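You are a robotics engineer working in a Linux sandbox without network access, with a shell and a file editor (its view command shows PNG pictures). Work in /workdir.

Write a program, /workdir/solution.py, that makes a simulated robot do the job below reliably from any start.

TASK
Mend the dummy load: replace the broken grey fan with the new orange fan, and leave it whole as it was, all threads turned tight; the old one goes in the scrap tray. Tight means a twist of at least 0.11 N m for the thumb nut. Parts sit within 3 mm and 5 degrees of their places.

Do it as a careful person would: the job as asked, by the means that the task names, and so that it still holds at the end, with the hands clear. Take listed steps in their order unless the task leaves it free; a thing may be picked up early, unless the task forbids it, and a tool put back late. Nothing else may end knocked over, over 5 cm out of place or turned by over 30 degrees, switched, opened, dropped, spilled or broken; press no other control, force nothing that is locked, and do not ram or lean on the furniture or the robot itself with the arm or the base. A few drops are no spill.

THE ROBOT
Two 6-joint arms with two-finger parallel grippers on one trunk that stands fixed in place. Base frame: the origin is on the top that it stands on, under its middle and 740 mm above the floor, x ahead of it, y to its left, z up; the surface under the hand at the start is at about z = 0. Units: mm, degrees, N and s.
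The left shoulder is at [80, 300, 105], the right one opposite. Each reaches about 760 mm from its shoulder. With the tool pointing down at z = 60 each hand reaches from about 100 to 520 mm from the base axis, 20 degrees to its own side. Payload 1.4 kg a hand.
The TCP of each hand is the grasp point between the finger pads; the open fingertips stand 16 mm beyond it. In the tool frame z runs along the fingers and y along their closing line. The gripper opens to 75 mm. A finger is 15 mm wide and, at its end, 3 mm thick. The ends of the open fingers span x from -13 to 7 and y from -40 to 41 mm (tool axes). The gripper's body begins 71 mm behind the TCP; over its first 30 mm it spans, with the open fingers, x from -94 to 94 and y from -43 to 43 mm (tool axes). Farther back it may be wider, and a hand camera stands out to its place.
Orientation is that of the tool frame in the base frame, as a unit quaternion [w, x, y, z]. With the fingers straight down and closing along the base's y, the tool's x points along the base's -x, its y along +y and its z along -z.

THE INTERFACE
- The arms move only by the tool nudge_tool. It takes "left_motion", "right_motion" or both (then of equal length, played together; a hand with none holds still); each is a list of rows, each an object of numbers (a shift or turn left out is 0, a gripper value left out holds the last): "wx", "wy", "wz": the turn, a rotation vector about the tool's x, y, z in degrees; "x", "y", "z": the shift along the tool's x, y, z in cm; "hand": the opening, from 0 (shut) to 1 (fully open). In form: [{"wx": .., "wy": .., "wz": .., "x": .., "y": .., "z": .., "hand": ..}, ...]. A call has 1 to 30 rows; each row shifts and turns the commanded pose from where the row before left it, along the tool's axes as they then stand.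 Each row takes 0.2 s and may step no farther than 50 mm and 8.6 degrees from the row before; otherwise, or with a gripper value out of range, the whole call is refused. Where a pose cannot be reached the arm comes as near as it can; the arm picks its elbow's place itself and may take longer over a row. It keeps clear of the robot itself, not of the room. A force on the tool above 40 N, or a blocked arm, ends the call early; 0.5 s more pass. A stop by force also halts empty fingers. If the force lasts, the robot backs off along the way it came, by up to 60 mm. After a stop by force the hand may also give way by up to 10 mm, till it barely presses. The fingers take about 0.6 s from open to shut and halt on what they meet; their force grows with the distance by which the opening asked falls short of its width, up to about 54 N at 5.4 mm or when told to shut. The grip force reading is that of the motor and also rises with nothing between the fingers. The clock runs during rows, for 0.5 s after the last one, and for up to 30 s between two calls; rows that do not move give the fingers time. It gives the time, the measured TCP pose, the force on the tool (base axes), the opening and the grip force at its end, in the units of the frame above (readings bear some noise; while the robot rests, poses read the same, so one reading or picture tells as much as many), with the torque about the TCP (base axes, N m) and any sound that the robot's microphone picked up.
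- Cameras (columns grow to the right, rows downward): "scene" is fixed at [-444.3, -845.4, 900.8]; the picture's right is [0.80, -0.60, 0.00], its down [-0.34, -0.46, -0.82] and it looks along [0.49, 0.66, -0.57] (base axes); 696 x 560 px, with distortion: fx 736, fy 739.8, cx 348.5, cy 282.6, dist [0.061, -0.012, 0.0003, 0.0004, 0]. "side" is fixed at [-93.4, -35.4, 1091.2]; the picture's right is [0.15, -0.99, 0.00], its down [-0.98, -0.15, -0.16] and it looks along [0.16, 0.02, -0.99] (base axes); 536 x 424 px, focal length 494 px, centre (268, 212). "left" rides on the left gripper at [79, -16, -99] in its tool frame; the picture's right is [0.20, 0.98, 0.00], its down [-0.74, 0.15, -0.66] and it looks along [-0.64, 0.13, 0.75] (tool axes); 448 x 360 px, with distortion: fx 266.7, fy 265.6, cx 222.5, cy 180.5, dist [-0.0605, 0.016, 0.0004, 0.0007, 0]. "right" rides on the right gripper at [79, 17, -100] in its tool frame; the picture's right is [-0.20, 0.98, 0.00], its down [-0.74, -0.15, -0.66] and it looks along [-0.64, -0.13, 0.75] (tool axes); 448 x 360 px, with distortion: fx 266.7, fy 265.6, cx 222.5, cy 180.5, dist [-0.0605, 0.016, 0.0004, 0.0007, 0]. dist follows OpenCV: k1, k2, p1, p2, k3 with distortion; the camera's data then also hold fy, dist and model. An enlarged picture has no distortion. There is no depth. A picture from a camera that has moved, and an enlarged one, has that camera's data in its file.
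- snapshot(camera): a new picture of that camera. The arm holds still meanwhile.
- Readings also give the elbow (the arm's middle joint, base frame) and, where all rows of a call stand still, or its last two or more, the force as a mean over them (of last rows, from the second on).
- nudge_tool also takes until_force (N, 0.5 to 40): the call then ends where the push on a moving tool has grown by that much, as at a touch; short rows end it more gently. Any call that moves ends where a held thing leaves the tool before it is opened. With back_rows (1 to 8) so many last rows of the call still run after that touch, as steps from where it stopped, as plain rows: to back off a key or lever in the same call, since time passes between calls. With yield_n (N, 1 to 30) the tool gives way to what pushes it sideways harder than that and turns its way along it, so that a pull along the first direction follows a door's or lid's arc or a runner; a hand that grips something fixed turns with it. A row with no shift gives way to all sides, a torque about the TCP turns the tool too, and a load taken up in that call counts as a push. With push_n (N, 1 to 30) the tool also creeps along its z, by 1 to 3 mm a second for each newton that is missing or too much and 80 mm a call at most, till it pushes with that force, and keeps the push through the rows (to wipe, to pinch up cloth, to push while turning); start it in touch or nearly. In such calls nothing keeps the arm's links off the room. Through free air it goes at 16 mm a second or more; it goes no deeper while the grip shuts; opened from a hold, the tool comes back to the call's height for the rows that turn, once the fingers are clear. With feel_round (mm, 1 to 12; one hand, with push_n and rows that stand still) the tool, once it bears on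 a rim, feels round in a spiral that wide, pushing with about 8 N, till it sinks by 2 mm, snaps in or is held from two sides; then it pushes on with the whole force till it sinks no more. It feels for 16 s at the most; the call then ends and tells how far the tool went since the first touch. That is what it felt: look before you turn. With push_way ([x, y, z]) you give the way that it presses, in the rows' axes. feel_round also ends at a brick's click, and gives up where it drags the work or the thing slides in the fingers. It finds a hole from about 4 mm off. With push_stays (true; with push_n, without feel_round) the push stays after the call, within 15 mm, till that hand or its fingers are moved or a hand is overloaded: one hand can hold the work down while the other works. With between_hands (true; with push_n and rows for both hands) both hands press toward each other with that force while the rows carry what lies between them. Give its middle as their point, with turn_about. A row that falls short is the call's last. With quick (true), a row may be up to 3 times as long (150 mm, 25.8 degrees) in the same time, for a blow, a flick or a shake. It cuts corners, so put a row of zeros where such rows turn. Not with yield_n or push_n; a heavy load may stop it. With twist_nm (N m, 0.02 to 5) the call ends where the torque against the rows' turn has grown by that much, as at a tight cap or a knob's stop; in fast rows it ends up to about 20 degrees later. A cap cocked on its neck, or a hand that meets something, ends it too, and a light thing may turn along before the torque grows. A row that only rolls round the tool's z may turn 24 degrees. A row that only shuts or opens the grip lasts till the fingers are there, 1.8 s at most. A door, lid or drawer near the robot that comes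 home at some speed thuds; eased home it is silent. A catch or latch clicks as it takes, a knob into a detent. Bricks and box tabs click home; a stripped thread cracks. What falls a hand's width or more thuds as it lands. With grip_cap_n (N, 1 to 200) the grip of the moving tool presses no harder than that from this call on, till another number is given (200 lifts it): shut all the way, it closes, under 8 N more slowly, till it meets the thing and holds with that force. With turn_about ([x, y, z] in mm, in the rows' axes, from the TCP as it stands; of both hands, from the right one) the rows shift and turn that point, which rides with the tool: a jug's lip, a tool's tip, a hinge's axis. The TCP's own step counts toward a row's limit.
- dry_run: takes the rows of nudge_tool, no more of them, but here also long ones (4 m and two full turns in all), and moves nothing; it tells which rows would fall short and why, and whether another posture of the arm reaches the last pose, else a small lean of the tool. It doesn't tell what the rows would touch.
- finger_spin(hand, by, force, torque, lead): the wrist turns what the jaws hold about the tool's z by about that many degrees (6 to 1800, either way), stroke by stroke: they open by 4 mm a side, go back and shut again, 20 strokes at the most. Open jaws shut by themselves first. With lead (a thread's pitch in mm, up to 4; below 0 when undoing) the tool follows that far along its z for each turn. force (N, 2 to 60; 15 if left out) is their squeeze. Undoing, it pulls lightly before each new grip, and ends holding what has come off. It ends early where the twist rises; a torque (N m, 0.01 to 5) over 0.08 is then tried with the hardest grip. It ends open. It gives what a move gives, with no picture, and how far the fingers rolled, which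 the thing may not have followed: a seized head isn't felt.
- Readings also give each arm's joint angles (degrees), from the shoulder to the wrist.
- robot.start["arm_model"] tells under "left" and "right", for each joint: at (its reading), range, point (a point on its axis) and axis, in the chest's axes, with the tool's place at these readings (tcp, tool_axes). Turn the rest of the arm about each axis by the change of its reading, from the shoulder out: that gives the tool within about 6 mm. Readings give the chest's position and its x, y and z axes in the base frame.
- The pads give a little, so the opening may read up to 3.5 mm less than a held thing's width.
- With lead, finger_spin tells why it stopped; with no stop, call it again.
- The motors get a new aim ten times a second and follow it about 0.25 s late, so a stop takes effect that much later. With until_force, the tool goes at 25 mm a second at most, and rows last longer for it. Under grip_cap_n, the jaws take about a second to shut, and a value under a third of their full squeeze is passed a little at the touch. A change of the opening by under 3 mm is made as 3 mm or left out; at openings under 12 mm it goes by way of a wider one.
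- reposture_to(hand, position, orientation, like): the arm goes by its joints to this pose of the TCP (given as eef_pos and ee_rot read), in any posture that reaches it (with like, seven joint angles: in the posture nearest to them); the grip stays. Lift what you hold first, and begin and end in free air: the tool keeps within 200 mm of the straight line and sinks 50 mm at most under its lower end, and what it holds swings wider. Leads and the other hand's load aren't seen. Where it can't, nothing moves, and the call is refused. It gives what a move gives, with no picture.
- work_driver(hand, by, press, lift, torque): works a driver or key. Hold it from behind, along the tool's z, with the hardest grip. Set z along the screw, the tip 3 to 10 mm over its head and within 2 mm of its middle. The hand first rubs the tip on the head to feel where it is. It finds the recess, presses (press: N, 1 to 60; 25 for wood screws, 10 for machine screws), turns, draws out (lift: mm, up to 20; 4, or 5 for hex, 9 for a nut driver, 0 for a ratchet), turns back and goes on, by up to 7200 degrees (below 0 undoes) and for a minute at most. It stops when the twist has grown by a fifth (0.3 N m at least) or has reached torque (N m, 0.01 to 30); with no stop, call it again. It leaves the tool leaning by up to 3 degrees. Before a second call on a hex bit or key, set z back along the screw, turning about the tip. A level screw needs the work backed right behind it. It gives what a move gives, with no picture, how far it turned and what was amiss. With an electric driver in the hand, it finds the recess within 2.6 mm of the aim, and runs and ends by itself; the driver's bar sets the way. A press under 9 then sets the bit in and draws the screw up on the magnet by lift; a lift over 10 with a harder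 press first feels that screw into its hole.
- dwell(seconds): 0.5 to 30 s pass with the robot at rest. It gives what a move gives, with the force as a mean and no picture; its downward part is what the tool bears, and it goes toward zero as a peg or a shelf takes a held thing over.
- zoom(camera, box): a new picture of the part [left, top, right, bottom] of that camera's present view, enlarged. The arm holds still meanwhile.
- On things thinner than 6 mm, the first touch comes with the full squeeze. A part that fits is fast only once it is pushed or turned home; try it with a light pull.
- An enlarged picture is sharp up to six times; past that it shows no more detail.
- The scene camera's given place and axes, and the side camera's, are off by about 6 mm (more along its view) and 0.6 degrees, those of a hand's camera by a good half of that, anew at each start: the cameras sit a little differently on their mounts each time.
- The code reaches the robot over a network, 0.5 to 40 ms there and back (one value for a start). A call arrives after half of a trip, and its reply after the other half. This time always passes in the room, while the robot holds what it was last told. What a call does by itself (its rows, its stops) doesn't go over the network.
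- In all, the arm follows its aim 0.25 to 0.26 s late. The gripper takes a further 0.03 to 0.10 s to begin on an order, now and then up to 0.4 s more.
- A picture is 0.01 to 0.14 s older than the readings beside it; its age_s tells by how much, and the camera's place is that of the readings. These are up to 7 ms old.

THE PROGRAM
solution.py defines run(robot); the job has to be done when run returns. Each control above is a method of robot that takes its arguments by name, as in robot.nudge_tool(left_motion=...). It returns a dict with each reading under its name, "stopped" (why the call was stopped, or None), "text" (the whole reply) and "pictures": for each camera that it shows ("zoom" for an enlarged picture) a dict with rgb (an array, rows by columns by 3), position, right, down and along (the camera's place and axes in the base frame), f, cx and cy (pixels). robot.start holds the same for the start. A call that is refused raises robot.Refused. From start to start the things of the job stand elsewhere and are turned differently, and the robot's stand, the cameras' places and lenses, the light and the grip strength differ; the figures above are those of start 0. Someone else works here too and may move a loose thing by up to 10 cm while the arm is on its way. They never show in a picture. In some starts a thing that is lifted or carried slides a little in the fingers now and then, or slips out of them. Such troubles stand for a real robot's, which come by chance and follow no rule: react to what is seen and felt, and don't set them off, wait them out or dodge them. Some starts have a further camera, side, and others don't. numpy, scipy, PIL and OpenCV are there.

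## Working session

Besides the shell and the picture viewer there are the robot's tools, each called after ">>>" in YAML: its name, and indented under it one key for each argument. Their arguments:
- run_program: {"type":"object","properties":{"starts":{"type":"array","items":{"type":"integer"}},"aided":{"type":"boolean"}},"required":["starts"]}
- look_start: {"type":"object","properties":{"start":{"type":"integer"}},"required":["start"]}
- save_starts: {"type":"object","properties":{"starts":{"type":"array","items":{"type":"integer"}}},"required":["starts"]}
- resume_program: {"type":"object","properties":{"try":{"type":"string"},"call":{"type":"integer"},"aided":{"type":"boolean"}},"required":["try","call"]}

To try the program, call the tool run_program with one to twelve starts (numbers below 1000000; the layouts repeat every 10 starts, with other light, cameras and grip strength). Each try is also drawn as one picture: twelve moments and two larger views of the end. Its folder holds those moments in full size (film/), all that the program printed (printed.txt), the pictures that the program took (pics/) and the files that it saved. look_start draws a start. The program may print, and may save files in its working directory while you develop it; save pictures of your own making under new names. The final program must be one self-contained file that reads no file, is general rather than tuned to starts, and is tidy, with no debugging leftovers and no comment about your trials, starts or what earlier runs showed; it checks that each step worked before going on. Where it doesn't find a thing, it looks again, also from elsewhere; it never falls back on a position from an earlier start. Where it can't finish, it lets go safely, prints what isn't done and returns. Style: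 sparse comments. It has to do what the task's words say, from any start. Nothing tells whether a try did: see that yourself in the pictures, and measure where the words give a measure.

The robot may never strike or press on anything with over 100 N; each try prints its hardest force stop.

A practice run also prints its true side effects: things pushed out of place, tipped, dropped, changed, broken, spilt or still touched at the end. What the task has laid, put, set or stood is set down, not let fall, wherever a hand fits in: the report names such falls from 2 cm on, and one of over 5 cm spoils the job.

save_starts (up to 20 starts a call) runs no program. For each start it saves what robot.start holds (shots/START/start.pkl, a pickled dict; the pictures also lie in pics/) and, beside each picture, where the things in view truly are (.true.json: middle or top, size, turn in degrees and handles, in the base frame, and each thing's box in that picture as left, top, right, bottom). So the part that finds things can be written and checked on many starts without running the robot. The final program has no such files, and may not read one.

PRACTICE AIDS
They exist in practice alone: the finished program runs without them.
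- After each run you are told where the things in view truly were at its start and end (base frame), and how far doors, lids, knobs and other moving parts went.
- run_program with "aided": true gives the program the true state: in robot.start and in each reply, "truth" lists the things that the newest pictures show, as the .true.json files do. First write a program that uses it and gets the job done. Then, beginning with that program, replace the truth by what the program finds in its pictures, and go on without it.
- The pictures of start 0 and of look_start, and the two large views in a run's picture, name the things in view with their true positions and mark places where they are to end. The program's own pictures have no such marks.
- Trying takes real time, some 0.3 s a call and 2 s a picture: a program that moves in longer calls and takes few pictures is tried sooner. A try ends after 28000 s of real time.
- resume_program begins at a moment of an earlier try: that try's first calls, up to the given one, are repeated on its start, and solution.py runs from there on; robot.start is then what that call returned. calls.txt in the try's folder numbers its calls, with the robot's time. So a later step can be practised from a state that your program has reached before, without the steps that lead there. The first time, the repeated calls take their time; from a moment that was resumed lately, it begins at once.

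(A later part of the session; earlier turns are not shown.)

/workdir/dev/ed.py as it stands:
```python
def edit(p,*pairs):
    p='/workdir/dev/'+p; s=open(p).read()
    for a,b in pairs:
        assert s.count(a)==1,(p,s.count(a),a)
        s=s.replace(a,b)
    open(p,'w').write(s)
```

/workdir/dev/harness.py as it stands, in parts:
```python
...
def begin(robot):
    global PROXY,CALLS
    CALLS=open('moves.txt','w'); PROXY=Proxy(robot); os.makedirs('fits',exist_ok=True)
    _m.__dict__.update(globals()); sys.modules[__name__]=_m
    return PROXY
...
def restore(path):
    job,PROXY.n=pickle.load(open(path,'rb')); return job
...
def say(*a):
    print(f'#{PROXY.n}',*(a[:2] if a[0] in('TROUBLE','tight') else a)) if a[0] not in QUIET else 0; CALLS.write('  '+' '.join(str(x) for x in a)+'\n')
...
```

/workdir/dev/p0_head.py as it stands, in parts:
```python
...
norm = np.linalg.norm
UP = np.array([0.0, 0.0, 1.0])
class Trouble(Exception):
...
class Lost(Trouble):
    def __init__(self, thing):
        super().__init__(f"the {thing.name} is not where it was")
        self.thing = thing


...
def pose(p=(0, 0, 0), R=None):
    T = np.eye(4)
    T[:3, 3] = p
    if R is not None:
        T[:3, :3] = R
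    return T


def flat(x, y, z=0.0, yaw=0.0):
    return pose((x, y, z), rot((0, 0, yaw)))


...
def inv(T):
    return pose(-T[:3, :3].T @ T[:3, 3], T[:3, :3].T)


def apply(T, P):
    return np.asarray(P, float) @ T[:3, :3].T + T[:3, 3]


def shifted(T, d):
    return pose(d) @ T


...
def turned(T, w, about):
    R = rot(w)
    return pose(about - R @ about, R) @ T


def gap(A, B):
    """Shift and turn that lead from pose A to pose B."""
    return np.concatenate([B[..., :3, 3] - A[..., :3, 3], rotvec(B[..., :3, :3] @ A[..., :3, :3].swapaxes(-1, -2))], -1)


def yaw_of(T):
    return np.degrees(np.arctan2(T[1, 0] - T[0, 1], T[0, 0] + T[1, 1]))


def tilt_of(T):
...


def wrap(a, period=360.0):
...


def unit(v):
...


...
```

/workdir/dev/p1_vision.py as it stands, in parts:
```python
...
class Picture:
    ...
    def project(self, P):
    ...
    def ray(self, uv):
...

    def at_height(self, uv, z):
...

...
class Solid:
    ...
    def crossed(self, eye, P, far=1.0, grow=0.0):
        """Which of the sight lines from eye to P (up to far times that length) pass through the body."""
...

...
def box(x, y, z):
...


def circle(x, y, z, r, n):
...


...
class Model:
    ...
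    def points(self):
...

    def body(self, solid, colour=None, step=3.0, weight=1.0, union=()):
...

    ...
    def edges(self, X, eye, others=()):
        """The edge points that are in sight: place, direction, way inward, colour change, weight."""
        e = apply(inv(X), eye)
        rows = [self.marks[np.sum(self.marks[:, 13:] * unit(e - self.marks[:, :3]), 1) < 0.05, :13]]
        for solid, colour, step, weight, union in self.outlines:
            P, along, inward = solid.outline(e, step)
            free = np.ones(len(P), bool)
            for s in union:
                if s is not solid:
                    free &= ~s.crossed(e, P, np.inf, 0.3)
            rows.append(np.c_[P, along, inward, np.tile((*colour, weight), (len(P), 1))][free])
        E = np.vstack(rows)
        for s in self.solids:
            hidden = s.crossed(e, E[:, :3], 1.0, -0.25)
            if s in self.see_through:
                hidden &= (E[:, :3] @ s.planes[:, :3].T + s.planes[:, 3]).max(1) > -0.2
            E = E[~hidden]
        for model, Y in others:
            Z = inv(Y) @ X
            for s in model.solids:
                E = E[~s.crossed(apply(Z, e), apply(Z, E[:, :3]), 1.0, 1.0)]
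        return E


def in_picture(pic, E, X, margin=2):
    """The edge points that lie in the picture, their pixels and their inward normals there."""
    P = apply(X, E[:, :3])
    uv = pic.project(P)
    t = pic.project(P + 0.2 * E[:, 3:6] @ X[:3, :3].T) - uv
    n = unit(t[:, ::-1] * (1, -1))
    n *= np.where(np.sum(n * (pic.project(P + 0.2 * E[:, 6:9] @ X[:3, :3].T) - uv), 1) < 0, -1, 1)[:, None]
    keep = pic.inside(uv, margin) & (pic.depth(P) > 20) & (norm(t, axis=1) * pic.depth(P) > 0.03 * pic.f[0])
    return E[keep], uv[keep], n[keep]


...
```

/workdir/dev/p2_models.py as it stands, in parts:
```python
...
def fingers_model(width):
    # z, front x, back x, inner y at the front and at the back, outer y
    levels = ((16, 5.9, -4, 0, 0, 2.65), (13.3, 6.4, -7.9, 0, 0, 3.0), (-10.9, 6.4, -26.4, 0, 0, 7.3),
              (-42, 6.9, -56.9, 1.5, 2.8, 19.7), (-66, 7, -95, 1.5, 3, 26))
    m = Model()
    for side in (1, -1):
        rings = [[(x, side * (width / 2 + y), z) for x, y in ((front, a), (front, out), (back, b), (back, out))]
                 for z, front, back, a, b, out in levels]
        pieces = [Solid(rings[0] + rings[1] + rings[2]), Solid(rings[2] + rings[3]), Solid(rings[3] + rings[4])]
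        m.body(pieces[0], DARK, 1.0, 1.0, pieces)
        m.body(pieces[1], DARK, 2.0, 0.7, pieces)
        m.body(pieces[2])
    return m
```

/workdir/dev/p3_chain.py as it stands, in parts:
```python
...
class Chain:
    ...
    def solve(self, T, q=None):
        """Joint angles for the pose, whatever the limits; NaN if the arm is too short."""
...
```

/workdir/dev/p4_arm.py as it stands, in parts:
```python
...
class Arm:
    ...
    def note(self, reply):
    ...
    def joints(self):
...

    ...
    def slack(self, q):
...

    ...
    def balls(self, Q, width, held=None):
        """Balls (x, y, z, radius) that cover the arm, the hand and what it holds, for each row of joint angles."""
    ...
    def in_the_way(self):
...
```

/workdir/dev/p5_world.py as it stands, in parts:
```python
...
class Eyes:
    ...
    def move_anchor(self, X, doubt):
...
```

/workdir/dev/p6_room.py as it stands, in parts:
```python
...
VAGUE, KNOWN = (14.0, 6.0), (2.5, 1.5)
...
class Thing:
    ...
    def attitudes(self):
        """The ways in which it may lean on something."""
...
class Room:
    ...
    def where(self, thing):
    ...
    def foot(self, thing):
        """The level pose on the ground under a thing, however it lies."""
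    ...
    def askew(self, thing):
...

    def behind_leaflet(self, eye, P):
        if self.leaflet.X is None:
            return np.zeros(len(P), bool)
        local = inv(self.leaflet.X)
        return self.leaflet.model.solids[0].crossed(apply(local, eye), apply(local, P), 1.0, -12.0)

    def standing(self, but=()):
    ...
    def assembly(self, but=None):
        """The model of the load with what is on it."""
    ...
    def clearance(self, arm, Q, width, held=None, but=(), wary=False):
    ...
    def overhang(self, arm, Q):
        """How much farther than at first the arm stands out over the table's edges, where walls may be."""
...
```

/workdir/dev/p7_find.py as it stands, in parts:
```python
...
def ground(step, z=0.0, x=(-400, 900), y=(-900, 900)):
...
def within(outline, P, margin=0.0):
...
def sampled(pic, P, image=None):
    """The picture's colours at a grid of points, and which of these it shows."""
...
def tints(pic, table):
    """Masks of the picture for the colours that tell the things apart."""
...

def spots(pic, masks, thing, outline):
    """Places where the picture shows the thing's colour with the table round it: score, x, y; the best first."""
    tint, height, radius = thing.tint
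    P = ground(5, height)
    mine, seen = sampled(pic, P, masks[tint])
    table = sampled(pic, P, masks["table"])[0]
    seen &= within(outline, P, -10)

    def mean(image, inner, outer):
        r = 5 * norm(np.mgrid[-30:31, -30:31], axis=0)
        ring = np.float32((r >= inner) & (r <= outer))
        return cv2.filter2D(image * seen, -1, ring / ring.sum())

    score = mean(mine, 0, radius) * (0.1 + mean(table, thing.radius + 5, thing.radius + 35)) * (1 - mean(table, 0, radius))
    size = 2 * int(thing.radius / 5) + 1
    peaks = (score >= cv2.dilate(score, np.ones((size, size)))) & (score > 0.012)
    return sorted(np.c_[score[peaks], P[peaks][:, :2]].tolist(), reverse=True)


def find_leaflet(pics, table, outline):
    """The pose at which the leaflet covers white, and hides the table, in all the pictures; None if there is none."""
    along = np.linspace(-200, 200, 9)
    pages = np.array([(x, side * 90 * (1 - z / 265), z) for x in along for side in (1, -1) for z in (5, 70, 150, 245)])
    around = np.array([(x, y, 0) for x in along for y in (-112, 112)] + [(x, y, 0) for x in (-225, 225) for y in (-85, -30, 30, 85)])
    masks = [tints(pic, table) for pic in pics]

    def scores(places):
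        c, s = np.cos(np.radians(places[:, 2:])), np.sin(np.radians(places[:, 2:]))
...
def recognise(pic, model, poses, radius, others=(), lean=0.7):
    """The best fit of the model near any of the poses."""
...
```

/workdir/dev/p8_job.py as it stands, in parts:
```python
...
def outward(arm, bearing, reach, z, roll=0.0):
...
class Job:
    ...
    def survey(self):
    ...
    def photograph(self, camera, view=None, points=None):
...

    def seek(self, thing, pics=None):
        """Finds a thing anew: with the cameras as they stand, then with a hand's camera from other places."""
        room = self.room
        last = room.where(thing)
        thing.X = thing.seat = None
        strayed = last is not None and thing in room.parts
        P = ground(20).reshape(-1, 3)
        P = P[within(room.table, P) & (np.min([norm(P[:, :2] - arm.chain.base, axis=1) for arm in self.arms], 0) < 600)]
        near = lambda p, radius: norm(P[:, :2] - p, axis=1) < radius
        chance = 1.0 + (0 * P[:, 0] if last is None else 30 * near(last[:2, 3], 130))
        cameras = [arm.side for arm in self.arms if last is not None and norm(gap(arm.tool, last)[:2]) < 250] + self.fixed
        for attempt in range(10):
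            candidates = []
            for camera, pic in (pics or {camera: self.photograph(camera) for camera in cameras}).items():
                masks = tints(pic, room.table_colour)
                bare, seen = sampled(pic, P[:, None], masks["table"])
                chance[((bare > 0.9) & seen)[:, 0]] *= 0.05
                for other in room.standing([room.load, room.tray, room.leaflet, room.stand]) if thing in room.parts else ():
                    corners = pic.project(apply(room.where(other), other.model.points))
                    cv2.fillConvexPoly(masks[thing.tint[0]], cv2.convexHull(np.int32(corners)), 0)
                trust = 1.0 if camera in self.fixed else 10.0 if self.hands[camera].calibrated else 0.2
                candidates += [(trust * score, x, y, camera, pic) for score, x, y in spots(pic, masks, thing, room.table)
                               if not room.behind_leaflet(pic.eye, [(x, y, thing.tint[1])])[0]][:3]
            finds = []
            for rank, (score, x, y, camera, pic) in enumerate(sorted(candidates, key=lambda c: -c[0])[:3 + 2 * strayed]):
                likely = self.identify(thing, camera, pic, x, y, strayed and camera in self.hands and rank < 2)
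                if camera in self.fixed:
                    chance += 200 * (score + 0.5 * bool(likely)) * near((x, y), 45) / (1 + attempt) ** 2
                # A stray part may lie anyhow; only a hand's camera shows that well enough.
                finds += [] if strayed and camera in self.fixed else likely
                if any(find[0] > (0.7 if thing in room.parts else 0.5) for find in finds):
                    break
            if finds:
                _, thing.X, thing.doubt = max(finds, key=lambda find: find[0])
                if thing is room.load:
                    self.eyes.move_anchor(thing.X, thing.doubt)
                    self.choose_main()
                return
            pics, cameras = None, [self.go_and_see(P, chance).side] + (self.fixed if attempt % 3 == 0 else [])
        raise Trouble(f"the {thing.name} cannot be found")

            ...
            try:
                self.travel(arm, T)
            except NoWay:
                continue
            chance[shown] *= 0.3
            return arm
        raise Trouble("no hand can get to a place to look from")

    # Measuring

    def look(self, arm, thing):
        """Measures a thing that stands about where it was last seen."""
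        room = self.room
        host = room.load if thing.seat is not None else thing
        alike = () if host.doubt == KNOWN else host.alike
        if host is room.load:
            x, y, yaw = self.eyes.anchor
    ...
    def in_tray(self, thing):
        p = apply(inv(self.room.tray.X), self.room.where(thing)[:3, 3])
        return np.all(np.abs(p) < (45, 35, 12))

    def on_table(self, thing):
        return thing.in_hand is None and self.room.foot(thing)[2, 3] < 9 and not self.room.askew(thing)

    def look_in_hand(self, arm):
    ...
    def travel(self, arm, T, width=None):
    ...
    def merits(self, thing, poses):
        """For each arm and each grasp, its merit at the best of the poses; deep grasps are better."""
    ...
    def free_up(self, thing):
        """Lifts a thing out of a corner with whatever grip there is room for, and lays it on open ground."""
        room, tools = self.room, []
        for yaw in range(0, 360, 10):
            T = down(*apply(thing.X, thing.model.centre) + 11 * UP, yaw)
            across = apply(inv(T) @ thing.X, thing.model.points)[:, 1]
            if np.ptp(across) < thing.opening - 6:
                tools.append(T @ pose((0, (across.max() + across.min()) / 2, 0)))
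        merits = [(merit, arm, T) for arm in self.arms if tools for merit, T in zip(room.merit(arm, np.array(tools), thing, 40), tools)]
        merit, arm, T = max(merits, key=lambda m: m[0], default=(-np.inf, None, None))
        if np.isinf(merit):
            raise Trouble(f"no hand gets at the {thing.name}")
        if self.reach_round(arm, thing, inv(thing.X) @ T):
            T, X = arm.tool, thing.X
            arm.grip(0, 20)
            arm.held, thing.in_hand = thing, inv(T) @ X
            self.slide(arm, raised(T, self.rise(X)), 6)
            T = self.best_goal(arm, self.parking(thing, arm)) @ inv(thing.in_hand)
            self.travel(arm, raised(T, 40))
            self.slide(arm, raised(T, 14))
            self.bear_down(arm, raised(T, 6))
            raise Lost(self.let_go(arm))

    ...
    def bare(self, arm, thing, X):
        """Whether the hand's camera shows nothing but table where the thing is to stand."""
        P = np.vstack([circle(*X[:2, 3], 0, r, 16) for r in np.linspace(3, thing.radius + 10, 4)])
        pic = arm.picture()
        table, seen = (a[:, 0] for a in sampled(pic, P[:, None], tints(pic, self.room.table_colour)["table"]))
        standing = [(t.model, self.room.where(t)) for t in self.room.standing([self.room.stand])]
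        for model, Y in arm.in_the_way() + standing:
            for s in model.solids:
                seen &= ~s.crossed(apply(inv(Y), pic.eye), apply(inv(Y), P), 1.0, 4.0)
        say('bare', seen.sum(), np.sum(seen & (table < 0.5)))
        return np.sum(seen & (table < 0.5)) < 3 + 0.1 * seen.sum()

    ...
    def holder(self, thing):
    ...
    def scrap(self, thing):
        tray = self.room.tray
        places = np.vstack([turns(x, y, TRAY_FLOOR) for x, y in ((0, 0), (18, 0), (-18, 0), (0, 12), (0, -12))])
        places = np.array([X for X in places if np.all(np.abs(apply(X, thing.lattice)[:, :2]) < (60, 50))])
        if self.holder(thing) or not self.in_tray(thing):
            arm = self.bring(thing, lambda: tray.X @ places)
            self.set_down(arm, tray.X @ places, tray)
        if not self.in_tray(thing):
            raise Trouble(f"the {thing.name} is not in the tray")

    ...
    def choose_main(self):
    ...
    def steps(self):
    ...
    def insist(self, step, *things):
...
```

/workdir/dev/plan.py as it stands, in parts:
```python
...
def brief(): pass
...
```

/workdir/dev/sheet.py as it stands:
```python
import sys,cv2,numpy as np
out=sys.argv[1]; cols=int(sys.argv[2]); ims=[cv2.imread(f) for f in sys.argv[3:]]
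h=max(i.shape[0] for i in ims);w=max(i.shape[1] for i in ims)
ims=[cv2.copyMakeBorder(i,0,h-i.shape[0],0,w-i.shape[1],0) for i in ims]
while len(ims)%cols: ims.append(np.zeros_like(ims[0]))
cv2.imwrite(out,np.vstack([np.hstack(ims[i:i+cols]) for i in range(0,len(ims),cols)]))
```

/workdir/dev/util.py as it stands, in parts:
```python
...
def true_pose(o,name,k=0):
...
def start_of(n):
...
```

```bash
cd /workdir/dev; mkdir -p bak26; cp p[0-8]_*.py bak26/; cat > /tmp/e.py <<'EOF'
import sys; sys.path.insert(0,'/workdir/dev')
from ed import edit
edit('p2_models.py',("""        m.body(pieces[2])
    return m""","""        m.body(pieces[2])
    m.body(box((-95, 7), (-52, 52), (-101, -66)))
    return m"""))
edit('p6_room.py',("""    def behind_leaflet(self, eye, P):
        if self.leaflet.X is None:
            return np.zeros(len(P), bool)
        local = inv(self.leaflet.X)
        return self.leaflet.model.solids[0].crossed(apply(local, eye), apply(local, P), 1.0, -12.0)
""","""    def screened(self, eye, P):
        \"\"\"Which of the points are seen against the robot or the leaflet, or not at all.\"\"\"
        screens = [(t.model, t.X) for t in (self.leaflet, self.stand) if t.X is not None]
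        hit = covered(eye, P, screens + [arm.in_the_way()[0] for arm in self.arms], 3.0, 1.2)
        for arm in self.arms:
            centres, radii = arm.balls(arm.joints[None], arm.width)
            for c, r in zip(centres[0, radii > 30] - eye, radii[radii > 30]):
                hit |= (unit(P - eye) @ c > np.sqrt(max(c @ c - r * r, 0))) & (norm(c) < norm(P - eye, axis=1) + r)
        return hit
"""))
edit('p1_vision.py',("""def in_picture(""","""def covered(eye, P, bodies, grow=1.0, far=1.0):
    \"\"\"Which of the points lie behind any of the bodies, each a model and its pose.\"\"\"
    hit = np.zeros(len(P), bool)
    for model, X in bodies:
        e, Q = apply(inv(X), eye), apply(inv(X), P)
        for solid in model.solids:
            hit |= solid.crossed(e, Q, far, grow)
    return hit


def in_picture("""),
("""        for model, Y in others:
            Z = inv(Y) @ X
            for s in model.solids:
                E = E[~s.crossed(apply(Z, e), apply(Z, E[:, :3]), 1.0, 1.0)]
        return E
""","""        return E[~covered(eye, apply(X, E[:, :3]), others)]
"""))
s=open('/workdir/dev/p7_find.py').read()
a=s.index('def spots('); b=s.index('def find_leaflet(')
s=s[:a]+'''def spots(pic, masks, thing, room):
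    """Places where the picture shows the thing's colour, with the table or the like round it: score, x, y."""
    tint, height, radius = thing.tint
    P = ground(5, height)
    mine, seen = sampled(pic, P, masks[tint])
    backdrop = sampled(pic, P, masks["table"] + (thing in room.parts) * (masks["red"] + masks["green"]))[0].clip(0, 1)
    seen &= within(room.table, P, -10)
    seen[seen] = ~room.screened(pic.eye, P[seen])

    def mean(image, inner, outer):
        r = 5 * norm(np.mgrid[-30:31, -30:31], axis=0)
        ring = np.float32((r >= inner) & (r <= outer))
        return cv2.filter2D(np.float32(image * seen), -1, ring / ring.sum())

    around = thing.radius + 5, thing.radius + 35
    score = mean(mine, 0, radius) * (1 - mean(backdrop, 0, radius))
    score *= 0.1 + mean(backdrop, *around) / mean(1, *around).clip(0.6)
    size = 2 * int(thing.radius / 5) + 1
    peaks = (score >= cv2.dilate(score, np.ones((size, size)))) & (score > 0.012)
    return np.c_[score[peaks], P[peaks][:, :2]]


def tinted(pic, masks, thing, X, others):
    """How much of the thing, if it is at X, shows its colour."""
    P = apply(X, 0.35 * thing.model.centre + 0.65 * thing.lattice)
    shown, seen = (a[:, 0] for a in sampled(pic, P[:, None], masks[thing.tint[0]]))
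    seen &= ~covered(pic.eye, P, others)
    return shown[seen].sum() / max(seen.sum(), 1)


'''+s[b:]
open('/workdir/dev/p7_find.py','w').write(s)

s=open('/workdir/dev/p8_job.py').read()
a=s.index('    def seek('); b=s.index('    # Measuring')
s=s[:a]+'''    def seek(self, thing, pics=None):
        """Finds a thing anew: with the cameras as they stand, then with a hand's camera from other places."""
        room = self.room
        last = room.where(thing)
        thing.X = thing.seat = None
        strayed = last is not None and thing in room.parts
        P = ground(20).reshape(-1, 3)
        P = P[within(room.table, P) & (np.min([norm(P[:, :2] - arm.chain.base, axis=1) for arm in self.arms], 0) < 600)]

        def prior(Q):
            return np.ones(len(Q)) if last is None else 0.05 + 1 / (1 + (norm(Q[:, :2] - last[:2, 3], axis=1) / 120) ** 4)

        chance, visited, finds = prior(P), [], []
        cameras = [arm.side for arm in self.arms if last is not None and norm(gap(arm.tool, last)[:2]) < 250] + self.fixed
        for attempt in range(10):
            candidates = []
            for camera, pic in (pics or {camera: self.photograph(camera) for camera in cameras}).items():
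                masks = tints(pic, room.table_colour)
                bare, seen = sampled(pic, P[:, None], masks["table"])
                chance[((bare > 0.9) & seen)[:, 0]] *= 0.05
                visited.append(pic.eye)
                for other in room.standing([room.load, room.tray, room.leaflet, room.stand]) if thing in room.parts else ():
                    if other.tint[0] == thing.tint[0] or thing is room.old and other is room.new:
                        corners = pic.project(apply(room.where(other), other.model.points))
                        cv2.fillConvexPoly(masks[thing.tint[0]], cv2.convexHull(np.int32(corners)), 0)
                found = spots(pic, masks, thing, room)
                found[:, 0] *= prior(found[:, 1:])
                trust = 1.0 if camera in self.fixed else 10.0 if self.hands[camera].calibrated else 0.2
                candidates += [(trust * score, score, x, y, camera, pic) for score, x, y in sorted(found.tolist())[-3:]]
            for rank, (_, score, x, y, camera, pic) in enumerate(sorted(candidates, key=lambda c: -c[0])[:3 + strayed]):
                likely = self.identify(thing, camera, pic, x, y, strayed and camera in self.hands and rank < 2)
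                chance += 10 * (score + 0.5 * bool(likely)) * (norm(P[:, :2] - (x, y), axis=1) < 45) / (1 + attempt) ** 2
                # A stray part may lie anyhow; only a hand's camera shows that well enough.
                finds += [] if strayed and camera in self.fixed else likely
                if any(find[0] > (0.7 if thing in room.parts else 0.5) for find in finds):
                    break
            if finds and max(find[0] for find in finds) > (0.7 - 0.05 * attempt) * strayed:
                _, thing.X, thing.doubt = max(finds, key=lambda find: find[0])
                if thing is room.load:
                    self.eyes.move_anchor(thing.X, thing.doubt)
                    self.choose_main()
                return
            pics, cameras = None, [self.go_and_see(P, chance, visited).side] + (self.fixed if attempt % 3 == 0 else [])
        thing.X = last
        raise Lost(thing)

    def identify(self, thing, camera, view, x, y, anyhow):
        """Takes a closer look at a spot of the thing's colour. Lists how it may lie there: likeness, pose, doubt."""
        room, arm, height = self.room, self.hands.get(camera), thing.tint[1]
        model, finds = room.assembly() if thing is room.load else thing.model, []
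        twins = [room.where(t) for t in room.standing([thing]) if t.name == thing.name]
        for floor in FLOORS if thing in room.parts else (0,):
            p = view.at_height(view.project((x, y, height)), floor + height) - height * UP
            if floor and min(abs(room.floor(thing, p + d) - floor) for d in circle(0, 0, 0, 8, 6)) > 2:
                continue
            corners = [p + d for z in (0, model.points[:, 2].max()) for d in circle(0, 0, z, thing.radius + 30, 8)]
            pic = self.photograph(camera, view, corners)
            radius, others, fits = min(thing.radius + 10, 40), arm.in_the_way() if arm else (), []
            masks = tints(pic, room.table_colour)
            for k, rest in enumerate(thing.rests):
                poses = [flat(*p, a) @ rest for a in (range(0, thing.period, 6) if abs(rest[2, 2]) > 0.9 else range(0, 360, 12))]
                f = recognise(pic, model, poses, radius, others)
                X = f.X @ inv(rest)
                X = turned(X, np.degrees(np.cross(X[:3, 2], UP)), pic.eye) if arm else X
                fits.append((f.share - 0.02 * bool(k), f, flat(*X[:2, 3], floor, yaw_of(X)) @ rest))
            if anyhow and max(likeness for likeness, *_ in fits + finds) < 0.7:
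                f = recognise(pic, model, [shifted(X, p) for X in thing.attitudes()], radius - 8, others, 10)
                f = recognise(pic, model, [f.X @ flat(0, 0, 0, a) for a in (0, *thing.alike)], 8, others, 10)
                fits.append((f.share - 0.08, f, f.X))
            for likeness, f, X in fits:
                say('identify', thing.name, camera, p, likeness, f.count, X[:3, 3], tilt_of(X), yaw_of(X), tinted(pic, masks, thing, f.X, others))
                whole = f.count > 0.5 * len(model.edges(f.X, pic.eye))
                coloured = thing not in room.parts or tinted(pic, masks, thing, f.X, others) > 0.15
                if likeness > 0.5 and whole and coloured and X[2, 3] > -12 and all(norm(gap(X, Y)[:2]) > 18 for Y in twins):
                    finds.append((likeness, X, (max(VAGUE[0], 0.06 * norm(pic.eye - p)), VAGUE[1]) if arm else VAGUE))
        return finds

    def go_and_see(self, P, chance, visited):
        """Takes a hand to a new place, from where its camera sees the likeliest of the points."""
        room, views = self.room, []
        for arm in self.arms:
            poses = np.array([outward(arm, b, r, 155, roll) for b in range(-100, 101, 20) for r in (190, 260, 320, 370)
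                              for roll in range(-100, 101, 40)])
            Q = arm.chain.solve(poses)
            ok = arm.slack(Q) > 4
            ok[ok] = (room.clearance(arm, Q[ok], arm.width, arm.held, wary=True) > 20) & (room.overhang(arm, Q[ok]) < 15)
            for T in poses[ok]:
                camera = T @ arm.mount
                x, y, z = apply(inv(camera), P).T
                shown = (np.abs(x) < 0.6 * z) & (y > -0.55 * z) & (y < np.where(np.abs(x) < 0.18 * z, 0.1, -0.15) * z)
                gain = chance @ (shown / (1 + (z / 450) ** 4)) / (1 + norm(gap(arm.tool, T)) / 500)
                views.append((gain * min(norm(visited - camera[:3, 3], axis=1).min() / 80, 1), arm, T, shown))
        for _, arm, T, shown in sorted(views, key=lambda view: -view[0])[:5]:
            try:
                self.travel(arm, T, None if arm.held else 75)
            except NoWay:
                continue
            chance[shown] *= 0.3
            return arm
        raise Trouble("no hand can get to a place to look from")

'''+s[b:]
open('/workdir/dev/p8_job.py','w').write(s)
edit('p8_job.py',("""        standing = [(t.model, self.room.where(t)) for t in self.room.standing([self.room.stand])]
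        for model, Y in arm.in_the_way() + standing:
            for s in model.solids:
                seen &= ~s.crossed(apply(inv(Y), pic.eye), apply(inv(Y), P), 1.0, 4.0)
""","""        standing = [(t.model, self.room.where(t)) for t in self.room.standing([self.room.stand])]
        seen &= ~covered(pic.eye, P, arm.in_the_way() + standing, 4.0)
"""))
EOF
python3 /tmp/e.py; cd ..; grep -n "Lost(" dev/p*.py | wc -l
```

```text
10
```

```bash
cd /workdir/dev; cat > /tmp/e.py <<'EOF'
import sys; sys.path.insert(0,'/workdir/dev')
from ed import edit
edit('p0_head.py',("""    def __init__(self, thing):
        super().__init__(f"the {thing.name} is not where it was")""","""    def __init__(self, thing, why="is not where it was"):
        super().__init__(f"the {thing.name} {why}")"""))
edit('p8_job.py',("""        thing.X = last
        raise Lost(thing)
""","""        thing.X = last
        raise Lost(thing, "cannot be found")
"""),
("""raise Trouble(f"no hand gets at the {thing.name}")""","""raise Lost(thing, "lies where no hand gets at it")"""),
("""        return np.all(np.abs(p) < (45, 35, 12))
""","""        return thing.in_hand is None and np.all(np.abs(p) < (60, 50, 30))
"""),
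("""        return thing.in_hand is None and self.room.foot(thing)[2, 3] < 9 and not self.room.askew(thing)
""","""        return thing.in_hand is None and self.room.foot(thing)[2, 3] < 9 and not (self.room.askew(thing) or self.in_tray(thing))
"""),
("""        if self.holder(thing) or not self.in_tray(thing):
""","""        if not self.in_tray(thing) or np.isfinite(self.merits(thing, thing.X[None]).max()):
"""))
EOF
python3 /tmp/e.py; cd ..; cat > dev/surv.py <<'EOF'
# offline: rank and place of the first candidates in the start pictures
def say(*a): pass
class R:
    Refused=KeyError
    def __init__(s,st): s.start=st
    def zoom(s,camera,box):
        d=s.start['pictures'][camera]; p=Picture(d); l,t,r,b=box; k=p.size[0]/(r-l)
        c=(p.ray(np.array([(l+r)/2,(t+b)/2]))@p.T[:3,:3]); c=c[:2]/c[2]
        o=dict(d); o.pop('dist',0); o['f']=o['fy']=d['f']*k; o['cx']=p.size[0]/2-c[0]*o['f']; o['cy']=p.size[1]/2-c[1]*o['f']
        q=Picture(o); uv=np.stack(np.meshgrid(np.arange(p.size[0]),np.arange(p.size[1])),-1).astype(float)
        o['rgb']=cv2.remap(p.rgb,np.float32(p.project(q.eye+100*q.ray(uv))),None,cv2.INTER_CUBIC); s.n+=1
        return dict(pictures=dict(zoom=o))
    def snapshot(s,camera): return s.start
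def gas(s,*a): raise Trouble('go and see')
Job.go_and_see=gas
for n in range(20):
  for noside in (0,1):
    st=start_of(n)
    if noside:
        if 'side' not in st['pictures']: continue
        st['pictures'].pop('side')
    rb=R(st); rb.n=0; j=Job(rb); t=time.time(); msg=''
    try: j.survey()
    except Trouble as e: msg=str(e)
    r=j.room; out=[]
    for th,name in((r.load,'dummy load'),(r.tray,'scrap tray'),(r.new,'new orange fan')):
        if th.X is None: out.append('-'); continue
        try: e=gap(true_pose(st,name),th.X); out.append(f'{norm(e[:2]):.0f}/{wrap(e[5],90):.0f}')
        except Exception: out.append('?')
    print(n,'noside' if noside else '      ',rb.n,f'{time.time()-t:.0f}s',*out,msg)
EOF
dev/mk dev/surv.py > /tmp/new.txt; cat dev/bak26/p*.py dev/util.py dev/surv.py > /tmp/old.py; python3 /tmp/old.py > /tmp/old.txt; paste /tmp/old.txt /tmp/new.txt | column -t -s$'\t'
```

```text
Still running in the background as job /tmp/bash_jobs.1000/b59ad63ce0fd (pid 8868).
```

```bash
paste /tmp/old.txt /tmp/new.txt | expand -t 50; cat /tmp/bash_jobs.1000/b59ad63ce0fd/stderr | tail -5
```

```text
0        4 10s 12/-1 - - go and see               0        4 12s 12/-1 - - go and see
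0 noside 3 9s 16/-0 - - go and see                0 noside 3 10s 16/-0 - - go and see
1        4 15s 11/-1 12/0 11/-0                   1        4 19s 11/-1 12/0 11/-0 
1 noside 3 11s 11/-1 12/0 11/-0                   1 noside 3 14s 11/-1 12/0 11/-0 
2        5 18s 10/0 9/-0 - go and see             2        5 22s 10/0 9/-0 - go and see
2 noside 1 5s - - - go and see                    2 noside 1 6s - - - go and see
3        5 18s 13/1 11/-1 14/0                    3        5 21s 13/1 11/-1 14/0 
3 noside 3 8s 13/1 - - go and see                 3 noside 3 9s 13/1 - - go and see
4        5 19s 15/0 15/0 - go and see             4        5 20s 15/0 15/0 - go and see
4 noside 3 10s 15/0 15/0 - go and see             4 noside 3 11s 15/0 15/0 - go and see
5        5 18s 7/-0 5/-0 - go and see             5        4 15s 7/-0 5/-0 - go and see
5 noside 5 16s 5/-2 8/-2 - go and see             5 noside 5 17s 5/-2 8/-2 - go and see
6        6 17s 9/-1 5/-0 - go and see             6        6 23s 9/-1 5/-0 - go and see
6 noside 2 6s 4/-0 - - go and see                 6 noside 2 9s 4/-0 - - go and see
7        4 14s 8/1 8/1 - go and see               7        4 18s 8/1 8/1 - go and see
7 noside 3 7s 8/1 - - go and see                  7 noside 3 10s 8/1 - - go and see
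8        4 13s 4/-0 3/0 3/-0                      8        4 16s 4/-0 3/0 3/-0 
8 noside 2 7s 5/0 - - go and see                  8 noside 2 7s 5/0 - - go and see
9        4 9s 2/-0 - - go and see                 9        4 11s 2/-0 - - go and see
9 noside 3 7s 7/-1 - - go and see                 9 noside 3 8s 7/-1 - - go and see
10        4 9s 12/-0 - - go and see               10        4 10s 12/-0 - - go and see
10 noside 3 7s 4/-0 - - go and see                10 noside 3 8s 5/-0 - - go and see
11        4 9s 3/-1 - - go and see                11        4 10s 3/-1 - - go and see
11 noside 1 5s - - - go and see                   11 noside 1 5s - - - go and see
12        5 17s 3/-0 3/-0 - go and see            12        4 14s 3/-0 3/-0 - go and see
12 noside 2 6s 16/0 - - go and see                12 noside 2 7s 15/0 - - go and see
13        4 13s 7/1 7/-0 - go and see             13        4 15s 7/1 7/-0 - go and see
13 noside 3 10s 7/1 7/-0 - go and see             13 noside 3 11s 7/1 7/-0 - go and see
14        4 13s 7/0 6/0 6/0                       14        4 16s 7/0 6/0 7/0 
14 noside 3 10s 7/0 6/0 6/0                       14 noside 3 12s 7/0 6/0 7/0 
15        5 16s 5/-0 5/-0 3/-0                    15        5 20s 5/-0 5/-0 3/-0 
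15 noside 3 10s 5/-0 5/-0 3/-0                    15 noside 3 11s 5/-0 5/-0 3/-0 
16        5 17s 11/-0 10/0 7/1                    16        5 19s 11/-0 10/0 8/1 
16 noside 1 5s - - - go and see                   16 noside 1 6s - - - go and see
17        6 21s 10/0 12/0 12/-0                   17        6 21s 10/0 12/0 12/-0 
17 noside 2 9s - - - go and see                   17 noside 2 9s - - - go and see
18        4 15s 6/-0 5/0 - go and see             18        4 14s 6/-0 5/0 - go and see
18 noside 2 7s 3/-0 - - go and see                18 noside 2 6s 3/-0 - - go and see
19        4 9s 10/-0 - - go and see               19        4 9s 10/-0 - - go and see
19 noside 3 7s 10/-0 - - go and see               19 noside 3 8s 10/-0 - - go and see
bash: line 271: column: command not found
```

```bash
cd /workdir; for a in "18 175" "6 229" "10 222" "3 293" "1 213"; do set -- $a; grep -E "^ *$2 " runs/026_start$1/calls.txt; done; cat > dev/x11.py <<'EOF'
# resume after a drop
CASES={}
for run_,call,cp,attr,p in (('026_start18',175,3,'old',(166,164,49)),('026_start6',229,3,'old',(249,237,73)),('026_start10',222,3,'old',(250,252,84)),('026_start3',293,5,'guard',(343,325,101)),('026_start1',213,3,'old',(218,345,44))):
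    t=[float(l.split()[1]) for l in open(f'/workdir/runs/{run_}/calls.txt') if l.split()[0]==str(call)][0]
    CASES[t]=(run_,call,cp,attr,p)
_seek=Job.seek
def seek(s,thing,pics=None):
    _seek(s,thing,pics)
    key={'thumb nut':'thumb nut','guard':'white fan guard','grey fan':'broken grey fan','orange fan':'new orange fan'}.get(thing.name)
    print(f'#{PROXY.n} found k{thing.fallen} {apply(thing.X,thing.model.centre).round()} tilt {tilt_of(thing.X):.0f} truth',[(t['centre'],t['tilt']) for t in PROXY.truth if t['name']==key and 'centre' in t],end=' ')
Job.seek=seek
def run(robot):
    W=time.time(); robot=begin(robot)
    run_,call,cp,attr,p=CASES[min(CASES,key=lambda t:abs(t-robot.start['time_s']))]
    j=restore(f'/workdir/runs/{run_}/cp_{cp}.pkl'); PROXY.n=call
    for a in j.arms: a.note(robot.start); a.aim=None; a.calibrated=a.calibrated
    thing=getattr(j.room,attr); thing.seat=None; thing.X=flat(*p)
    name,step,what=j.steps()[cp+1]; first=[1]
    def go(w):
        if first: first.pop(); raise Lost(thing)
        step(w)
    try: j.insist(go,what); print('OK',brief())
    except Exception as e: print('GAVE UP',repr(e),brief())
    for arm in j.arms: j.insist(j.withdraw,arm)
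    print(f'wall {time.time()-W:.0f} cpu {time.process_time():.0f}')
EOF
dev/build dev/x11.py
```

```text
175 303.1 s dwell
229 399.1 s dwell
222 399.8 s dwell
293 476.8 s dwell
213 384.9 s dwell
```

>>> resume_program:
  try: "026_start18"
  call: 175
  aided: true

```text
start 18: the program ran to its end; ended at 1258 s after 214 calls; force stops 0; side effects: broken fan was dropped, not set down; broken grey fan was let fall 5 cm into its place; picture: runs/027_start18/film.png
truly, at the start (base frame, mm): dummy load middle [184.0, -133.0, 41.0], turned -45.0 degrees; new orange fan middle [261.0, 52.0, 13.0], turned 66.0 degrees; white fan guard middle [184.0, -133.0, 81.0], turned -45.0 degrees; thumb nut middle [149.0, -133.0, 88.0], turned -45.0 degrees; thumb nut middle [219.0, -133.0, 88.0], turned -45.0 degrees; broken grey fan middle [182.0, -136.0, 61.0], turned -45.0 degrees; scrap tray top [172.0, 184.0, 4.0], turned -89.0 degrees; scrap tray middle [172.0, 184.0, 14.0], turned -89.0 degrees; fan leaflet middle [452.0, -41.0, 133.0], turned -98.0 degrees
truly, at the end (base frame, mm): dummy load middle [392.0, -356.0, 41.0], turned -94.0 degrees; new orange fan middle [173.0, 164.0, 42.0], turned 121.0 degrees; white fan guard middle [244.0, -359.0, 8.0], turned -118.0 degrees; thumb nut middle [287.0, -82.0, 12.0], turned -88.0 degrees; thumb nut middle [324.0, -307.0, 10.0], turned 1.0 degrees; broken grey fan middle [184.0, 159.0, 17.0], turned 175.0 degrees; scrap tray top [172.0, 184.0, 4.0], turned -89.0 degrees; scrap tray middle [172.0, 184.0, 14.0], turned -89.0 degrees; fan leaflet middle [452.0, -41.0, 133.0], turned -98.0 degrees
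#175 TROUBLE Lost('the grey fan is not where it was')
#185 found k0 [249.  58.  15.] tilt 0 truth [([184.0, 157.0, 17.0], 0)] #185 TROUBLE Lost('the grey fan lies where no hand gets at it')
#190 found k0 [249.  56.  15.] tilt 0 truth [([184.0, 157.0, 17.0], 0)] #224 TROUBLE Lost('the grey fan is not where it was')
#262 found k0 [181. 204.  62.] tilt 36 truth [([184.0, 159.0, 17.0], 0)] #264 TROUBLE Lost('the grey fan is not where it was')
#291 found k0 [ 245. -194.   18.] tilt 30 truth [([184.0, 159.0, 17.0], 0)] #295 TROUBLE Lost('the grey fan is not where it was')
#329 found k0 [ 203. -160.   38.] tilt 46 truth [([184.0, 159.0, 17.0], 0)] #359 TROUBLE Lost('the grey fan is not where it was')
#384 found k0 [ 388. -404.   15.] tilt 0 truth [([184.0, 159.0, 17.0], 0)] #386 TROUBLE Lost('the grey fan is not where it was')
GAVE UP Lost('the grey fan is not where it was') dum[392,-356,41]y-94t0 ora[173,164,42]y121t0 fan[244,-359,8]y-118t0 thu[287,-82,12]y-88t0 thu[324,-307,10]y1t90 gre[184,159,17]y175t0 scr[172,184,14]y-89t0
wall 1715 cpu 740
```

>>> resume_program:
  try: "026_start6"
  call: 229
  aided: true

```text
start 6: the program ran to its end; ended at 814 s after 159 calls; force stops 0; side effects: none; picture: runs/028_start6/film.png
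truly, at the start (base frame, mm): dummy load middle [170.0, -21.0, 41.0], turned -119.0 degrees; new orange fan middle [243.0, -321.0, 13.0], turned 28.0 degrees; white fan guard middle [170.0, -21.0, 81.0], turned -119.0 degrees; thumb nut middle [160.0, 13.0, 88.0], turned -119.0 degrees; thumb nut middle [179.0, -55.0, 88.0], turned -119.0 degrees; broken grey fan middle [167.0, -20.0, 61.0], turned -119.0 degrees; scrap tray top [256.0, 260.0, 4.0], turned -82.0 degrees; scrap tray middle [256.0, 260.0, 14.0], turned -82.0 degrees; fan leaflet middle [454.0, -116.0, 133.0], turned -92.0 degrees
truly, at the end (base frame, mm): dummy load middle [170.0, -21.0, 41.0], turned -119.0 degrees; new orange fan middle [243.0, -321.0, 13.0], turned 28.0 degrees; white fan guard middle [294.0, -441.0, 8.0], turned -151.0 degrees; thumb nut middle [232.0, -188.0, 12.0], turned 53.0 degrees; thumb nut middle [254.0, -109.0, 12.0], turned -15.0 degrees; broken grey fan middle [267.0, 164.0, 26.0], turned -82.0 degrees; scrap tray top [256.0, 260.0, 4.0], turned -82.0 degrees; scrap tray middle [256.0, 260.0, 14.0], turned -82.0 degrees; fan leaflet middle [454.0, -116.0, 133.0], turned -92.0 degrees
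#229 TROUBLE Lost('the grey fan is not where it was')
#255 found k0 [248. 172.  28.] tilt 39 truth [([243.0, 166.0, 28.0], 37)] #272 TROUBLE Lost('the grey fan is not where it was')
#290 found k0 [252. 170.  28.] tilt 38 truth [([248.0, 165.0, 28.0], 35)] #302 TROUBLE Lost('the grey fan is not where it was')
#320 found k0 [257. 171.  25.] tilt 36 truth [([252.0, 165.0, 27.0], 34)] #333 TROUBLE Lost('the grey fan is not where it was')
#338 found k0 [259. 169.  27.] tilt 36 truth [([255.0, 165.0, 27.0], 34)] #351 TROUBLE Lost('the grey fan is not where it was')
#356 found k0 [263. 169.  27.] tilt 35 truth [([259.0, 165.0, 27.0], 33)] #369 TROUBLE Lost('the grey fan is not where it was')
#374 found k0 [266. 169.  26.] tilt 35 truth [([262.0, 165.0, 27.0], 33)] #385 TROUBLE Lost('the grey fan is not where it was')
GAVE UP Lost('the grey fan is not where it was') dum[170,-21,41]y-119t0 ora[243,-321,13]y28t0 fan[294,-441,8]y-151t0 thu[232,-188,12]y53t0 thu[254,-109,12]y-15t0 gre[267,164,26]y-82t32 scr[256,260,14]y-82t0
wall 739 cpu 312
```

>>> resume_program:
  try: "026_start10"
  call: 222
  aided: true

```text
start 10: the program ran to its end; ended at 2394 s after 257 calls; force stops 0; side effects: broken fan was dropped, not set down; broken grey fan was let fall 6 cm into its place; picture: runs/029_start10/film.png
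truly, at the start (base frame, mm): dummy load middle [172.0, 105.0, 41.0], turned -97.0 degrees; new orange fan middle [28.0, -119.0, 13.0], turned 65.0 degrees; white fan guard middle [172.0, 105.0, 81.0], turned -97.0 degrees; thumb nut middle [151.0, 133.0, 88.0], turned -97.0 degrees; thumb nut middle [194.0, 77.0, 88.0], turned -97.0 degrees; broken grey fan middle [169.0, 106.0, 61.0], turned -97.0 degrees; scrap tray top [209.0, 352.0, 4.0], turned -61.0 degrees; scrap tray middle [209.0, 352.0, 14.0], turned -61.0 degrees; fan leaflet middle [460.0, 53.0, 133.0], turned -82.0 degrees
truly, at the end (base frame, mm): dummy load middle [172.0, 105.0, 41.0], turned -97.0 degrees; new orange fan middle [28.0, -119.0, 13.0], turned 65.0 degrees; white fan guard middle [127.0, 515.0, 8.0], turned 91.0 degrees; thumb nut middle [223.0, 221.0, 12.0], turned -51.0 degrees; thumb nut middle [264.0, 81.0, 12.0], turned -8.0 degrees; broken grey fan middle [244.0, 178.0, 23.0], turned -36.0 degrees; scrap tray top [209.0, 352.0, 4.0], turned -61.0 degrees; scrap tray middle [209.0, 352.0, 14.0], turned -61.0 degrees; fan leaflet middle [460.0, 53.0, 133.0], turned -82.0 degrees
#222 TROUBLE Lost('the grey fan is not where it was')
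#228 found k0 [253. 188.  31.] tilt 29 truth [([236.0, 184.0, 31.0], 28)] #240 TROUBLE Lost('the grey fan is not where it was')
#280 found k0 [151.  61.  86.] tilt 55 truth [([244.0, 178.0, 23.0], 20)] #283 TROUBLE Lost('the grey fan is not where it was')
#325 found k0 [198.  71.  15.] tilt 0 truth [([244.0, 178.0, 23.0], 20)] #325 TROUBLE Lost('the grey fan lies where no hand gets at it')
#371 found k0 [154.  72.  63.] tilt 0 truth [([244.0, 178.0, 23.0], 20)] #376 TROUBLE Lost('the grey fan is not where it was')
#425 found k0 [157. 121.  33.] tilt 31 truth [([244.0, 178.0, 23.0], 20)] #428 TROUBLE Lost('the grey fan is not where it was')
#478 found k0 [164.  51.  23.] tilt 57 truth [([244.0, 178.0, 23.0], 20)] #478 TROUBLE Lost('the grey fan lies where no hand gets at it')
GAVE UP Lost('the grey fan lies where no hand gets at it') dum[172,105,41]y-97t0 ora[28,-119,13]y65t0 fan[127,515,8]y91t0 thu[223,221,12]y-51t0 thu[264,81,12]y-8t0 gre[244,178,23]y-36t20 scr[209,352,14]y-61t0
wall 3549 cpu 1814
```

>>> resume_program:
  try: "026_start3"
  call: 293
  aided: true

```text
start 3: the program ran to its end; ended at 724 s after 75 calls; force stops 0; side effects: broken fan was dropped, not set down; broken grey fan was let fall 7 cm into its place; picture: runs/030_start3/film.png
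truly, at the start (base frame, mm): dummy load middle [342.0, 303.0, 41.0], turned -79.0 degrees; new orange fan middle [135.0, 28.0, 13.0], turned 62.0 degrees; white fan guard middle [342.0, 303.0, 81.0], turned -79.0 degrees; thumb nut middle [313.0, 322.0, 88.0], turned -79.0 degrees; thumb nut middle [372.0, 283.0, 88.0], turned -79.0 degrees; broken grey fan middle [339.0, 302.0, 61.0], turned -79.0 degrees; scrap tray top [436.0, 555.0, 4.0], turned -111.0 degrees; fan leaflet middle [534.0, 117.0, 133.0], turned -124.0 degrees; scrap tray middle [436.0, 555.0, 14.0], turned -111.0 degrees
truly, at the end (base frame, mm): dummy load middle [342.0, 303.0, 41.0], turned -79.0 degrees; new orange fan middle [338.0, 302.0, 61.0], turned -79.0 degrees; white fan guard middle [342.0, 303.0, 81.0], turned -169.0 degrees; thumb nut middle [313.0, 122.0, 12.0], turned 70.0 degrees; thumb nut middle [235.0, 183.0, 12.0], turned 58.0 degrees; broken grey fan middle [427.0, 530.0, 17.0], turned -21.0 degrees; scrap tray top [436.0, 555.0, 4.0], turned -111.0 degrees; scrap tray middle [436.0, 555.0, 14.0], turned -111.0 degrees; fan leaflet middle [534.0, 117.0, 133.0], turned -124.0 degrees
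#293 TROUBLE Lost('the guard is not where it was')
#324 found k0 [322. 351.  80.] tilt 59 truth [([413.0, 328.0, 16.0], 12)] #326 TROUBLE Lost('the guard is not where it was')
#330 found k0 [397. 330.  14.] tilt 13 truth [([413.0, 328.0, 16.0], 12)] OK dum[342,303,41]y-79t0 ora[338,302,61]y-79t0 fan[342,303,81]y-169t0 thu[313,122,12]y70t0 thu[235,183,12]y58t0 gre[427,530,17]y-21t0 scr[436,555,14]y-111t0
wall 408 cpu 197
```

```bash
cd /workdir; dev/log 028_start6 255 272 200 | grep -v crept | head -50; dev/log 029_start10 228 240 200 | grep -v crept | head -40
```

```text
#256 t=491.2 left rows=17 p=[248.6, 163.0, 84.0] F=[0.8, -0.8, 1.5] Mz=0.04 w=73.6 g=0.1
 0257_001_measure share=0.71 n=227 d=[ 1.21 -1.79 4.04 0.45 -0.06 -0.53] 
 alike 0.7111920032883017 0.7625703755726126
 alike 0.7625703755726126 0.7128350371538079
 alike 0.7625703755726126 0.7299870788305418
#258 t=493.6 left rows=5 p=[248.2, 169.5, 77.9] F=[0.6, -2.4, -0.9] Mz=0.04 w=73.6 g=0.0
 0259_002_measure share=0.76 n=220 d=[ 0.96 1.04 0.31 -0.1 -0.12 0.43] 
#260 t=495.2 left rows=3 p=[248.7, 170.2, 62.2] F=[-0.7, -0.5, 1.7] Mz=0.0 w=73.6 g=0.1
 0261_003_measure share=0.81 n=219 d=[-0.18 -0.57 -0.33 0.04 0.09 0.13] 
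#262 t=496.4 left rows=2 p=[249.4, 169.3, 62.1] F=[-2.2, 1.1, -1.2] Mz=0.0 w=73.6 g=0.1
#263 t=497.7 left rows=4 p=[249.1, 170.5, 37.6] F=[-0.7, 0.2, 0.7] Mz=0.06 w=73.6 g=0.2
 0264_004_measure share=0.65 n=218 d=[-0.14 -1.23 -0.2 -0.09 0.13 -0.06] 
#265 t=498.8 left rows=2 p=[250.1, 166.6, 37.9] F=[-0.3, 2.6, -1.5] Mz=-0.02 w=73.6 g=0.1
#266 t=499.7 left rows=2 p=[249.9, 167.8, 38.5] F=[-2.5, 2.0, 0.2] Mz=-0.03 w=73.6 g=0.0
 0267_005_measure share=0.69 n=218 d=[ 0.82 -1.33 0.13 -0.61 -0.23 -0.22] 
#268 t=500.8 left rows=2 p=[250.5, 165.4, 38.3] F=[0.4, -0.2, -0.9] Mz=0.05 w=73.6 g=0.0
#269 t=501.8 left rows=2 p=[251.3, 166.1, 38.8] F=[-0.7, 0.3, -1.4] Mz=-0.02 w=73.6 g=0.3
 0270_006_measure share=0.69 n=218 d=[ 0.71 0.62 -0.09 -0.23 0.07 0.26] 
#271 t=503.1 left rows=1 {'grip_cap_n': 40} p=[251.4, 165.7, 38.8] F=[-0.1, -0.5, 0.2] Mz=-0.03 w=66.4 g=35.9
#272 t=504.0 left rows=1 p=[251.5, 165.6, 38.8] F=[0.0, -0.1, -0.3] Mz=0.0 w=75.0 g=0.1
 TROUBLE Lost('the grey fan is not where it was') Traceback (most recent call last):
 dum[170,-21,41]y-119t0 ora[243,-321,13]y28t0 fan[294,-441,8]y-151t0 thu[232,-188,12]y53t0 thu[254,-109,12]y-15t0 gre[248,165,28]y-82t35 scr[256,260,14]y-82t0
#229 t=431.9 left rows=30 p=[226.9, 234.0, 139.9] F=[1.1, 0.7, 0.9] Mz=0.03 w=73.8 g=0.0
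#230 t=436.2 left rows=19 p=[238.5, 199.4, 80.6] F=[-0.8, 0.3, 1.5] Mz=0.01 w=73.8 g=0.0
 0231_001_measure share=0.65 n=219 d=[ 0.87 -2.74 0.44 -0.16 -0.4 -0.22] 
 alike 0.6530170683247957 0.6052178789967112
 alike 0.6530170683247957 0.5671730121732281
 alike 0.6530170683247957 0.6519422545456948
#232 t=438.0 left rows=3 p=[239.5, 198.6, 64.1] F=[0.3, 0.4, 1.3] Mz=-0.01 w=73.8 g=0.1
 0233_002_measure share=0.73 n=220 d=[ 0.95 -0.56 0.2 0.03 -0.23 0.12] 
#234 t=439.0 left rows=2 p=[240.8, 196.9, 64.8] F=[1.3, -0.9, 1.6] Mz=-0.01 w=73.8 g=0.1
#235 t=440.4 left rows=4 p=[239.7, 197.4, 40.7] F=[0.4, 0.8, 1.3] Mz=-0.04 w=73.8 g=0.0
 0236_003_measure share=0.79 n=219 d=[-0.22 -0.35 -0.12 -0.02 0.07 -0.06] 
#237 t=441.4 left rows=2 p=[241.0, 196.6, 41.5] F=[1.8, -1.0, 0.3] Mz=0.0 w=73.8 g=0.1
 0238_004_measure share=0.79 n=219 d=[-0.27 0.16 0.19 -0.09 0.09 0. ] 
#239 t=442.8 left rows=1 {'grip_cap_n': 20} p=[242.0, 196.0, 42.9] F=[1.9, -0.1, 1.4] Mz=-0.04 w=56.2 g=0.1
#240 t=444.9 left rows=8 p=[242.7, 196.4, 82.0] F=[0.4, 0.1, -1.8] Mz=0.03 w=23.2 g=0.1
 TROUBLE Lost('the grey fan is not where it was') Traceback (most recent call last):
 stopped = self.nudge(rows[i:i + 30], **options)
 dum[172,105,41]y-97t0 ora[28,-119,13]y65t0 fan[127,515,8]y91t0 thu[223,221,12]y-51t0 thu[264,81,12]y-8t0 gre[244,178,23]y-36t20 scr[209,352,14]y-61t0
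```

```bash
cd /workdir; python3 dev/sheet.py v/a.png 2 runs/028_start6/fits/0257_001*.jpg runs/028_start6/fits/0270_006*.jpg runs/029_start10/fits/0231_001*.jpg runs/029_start10/fits/0238_004*.jpg
```

```text
(no output)
```

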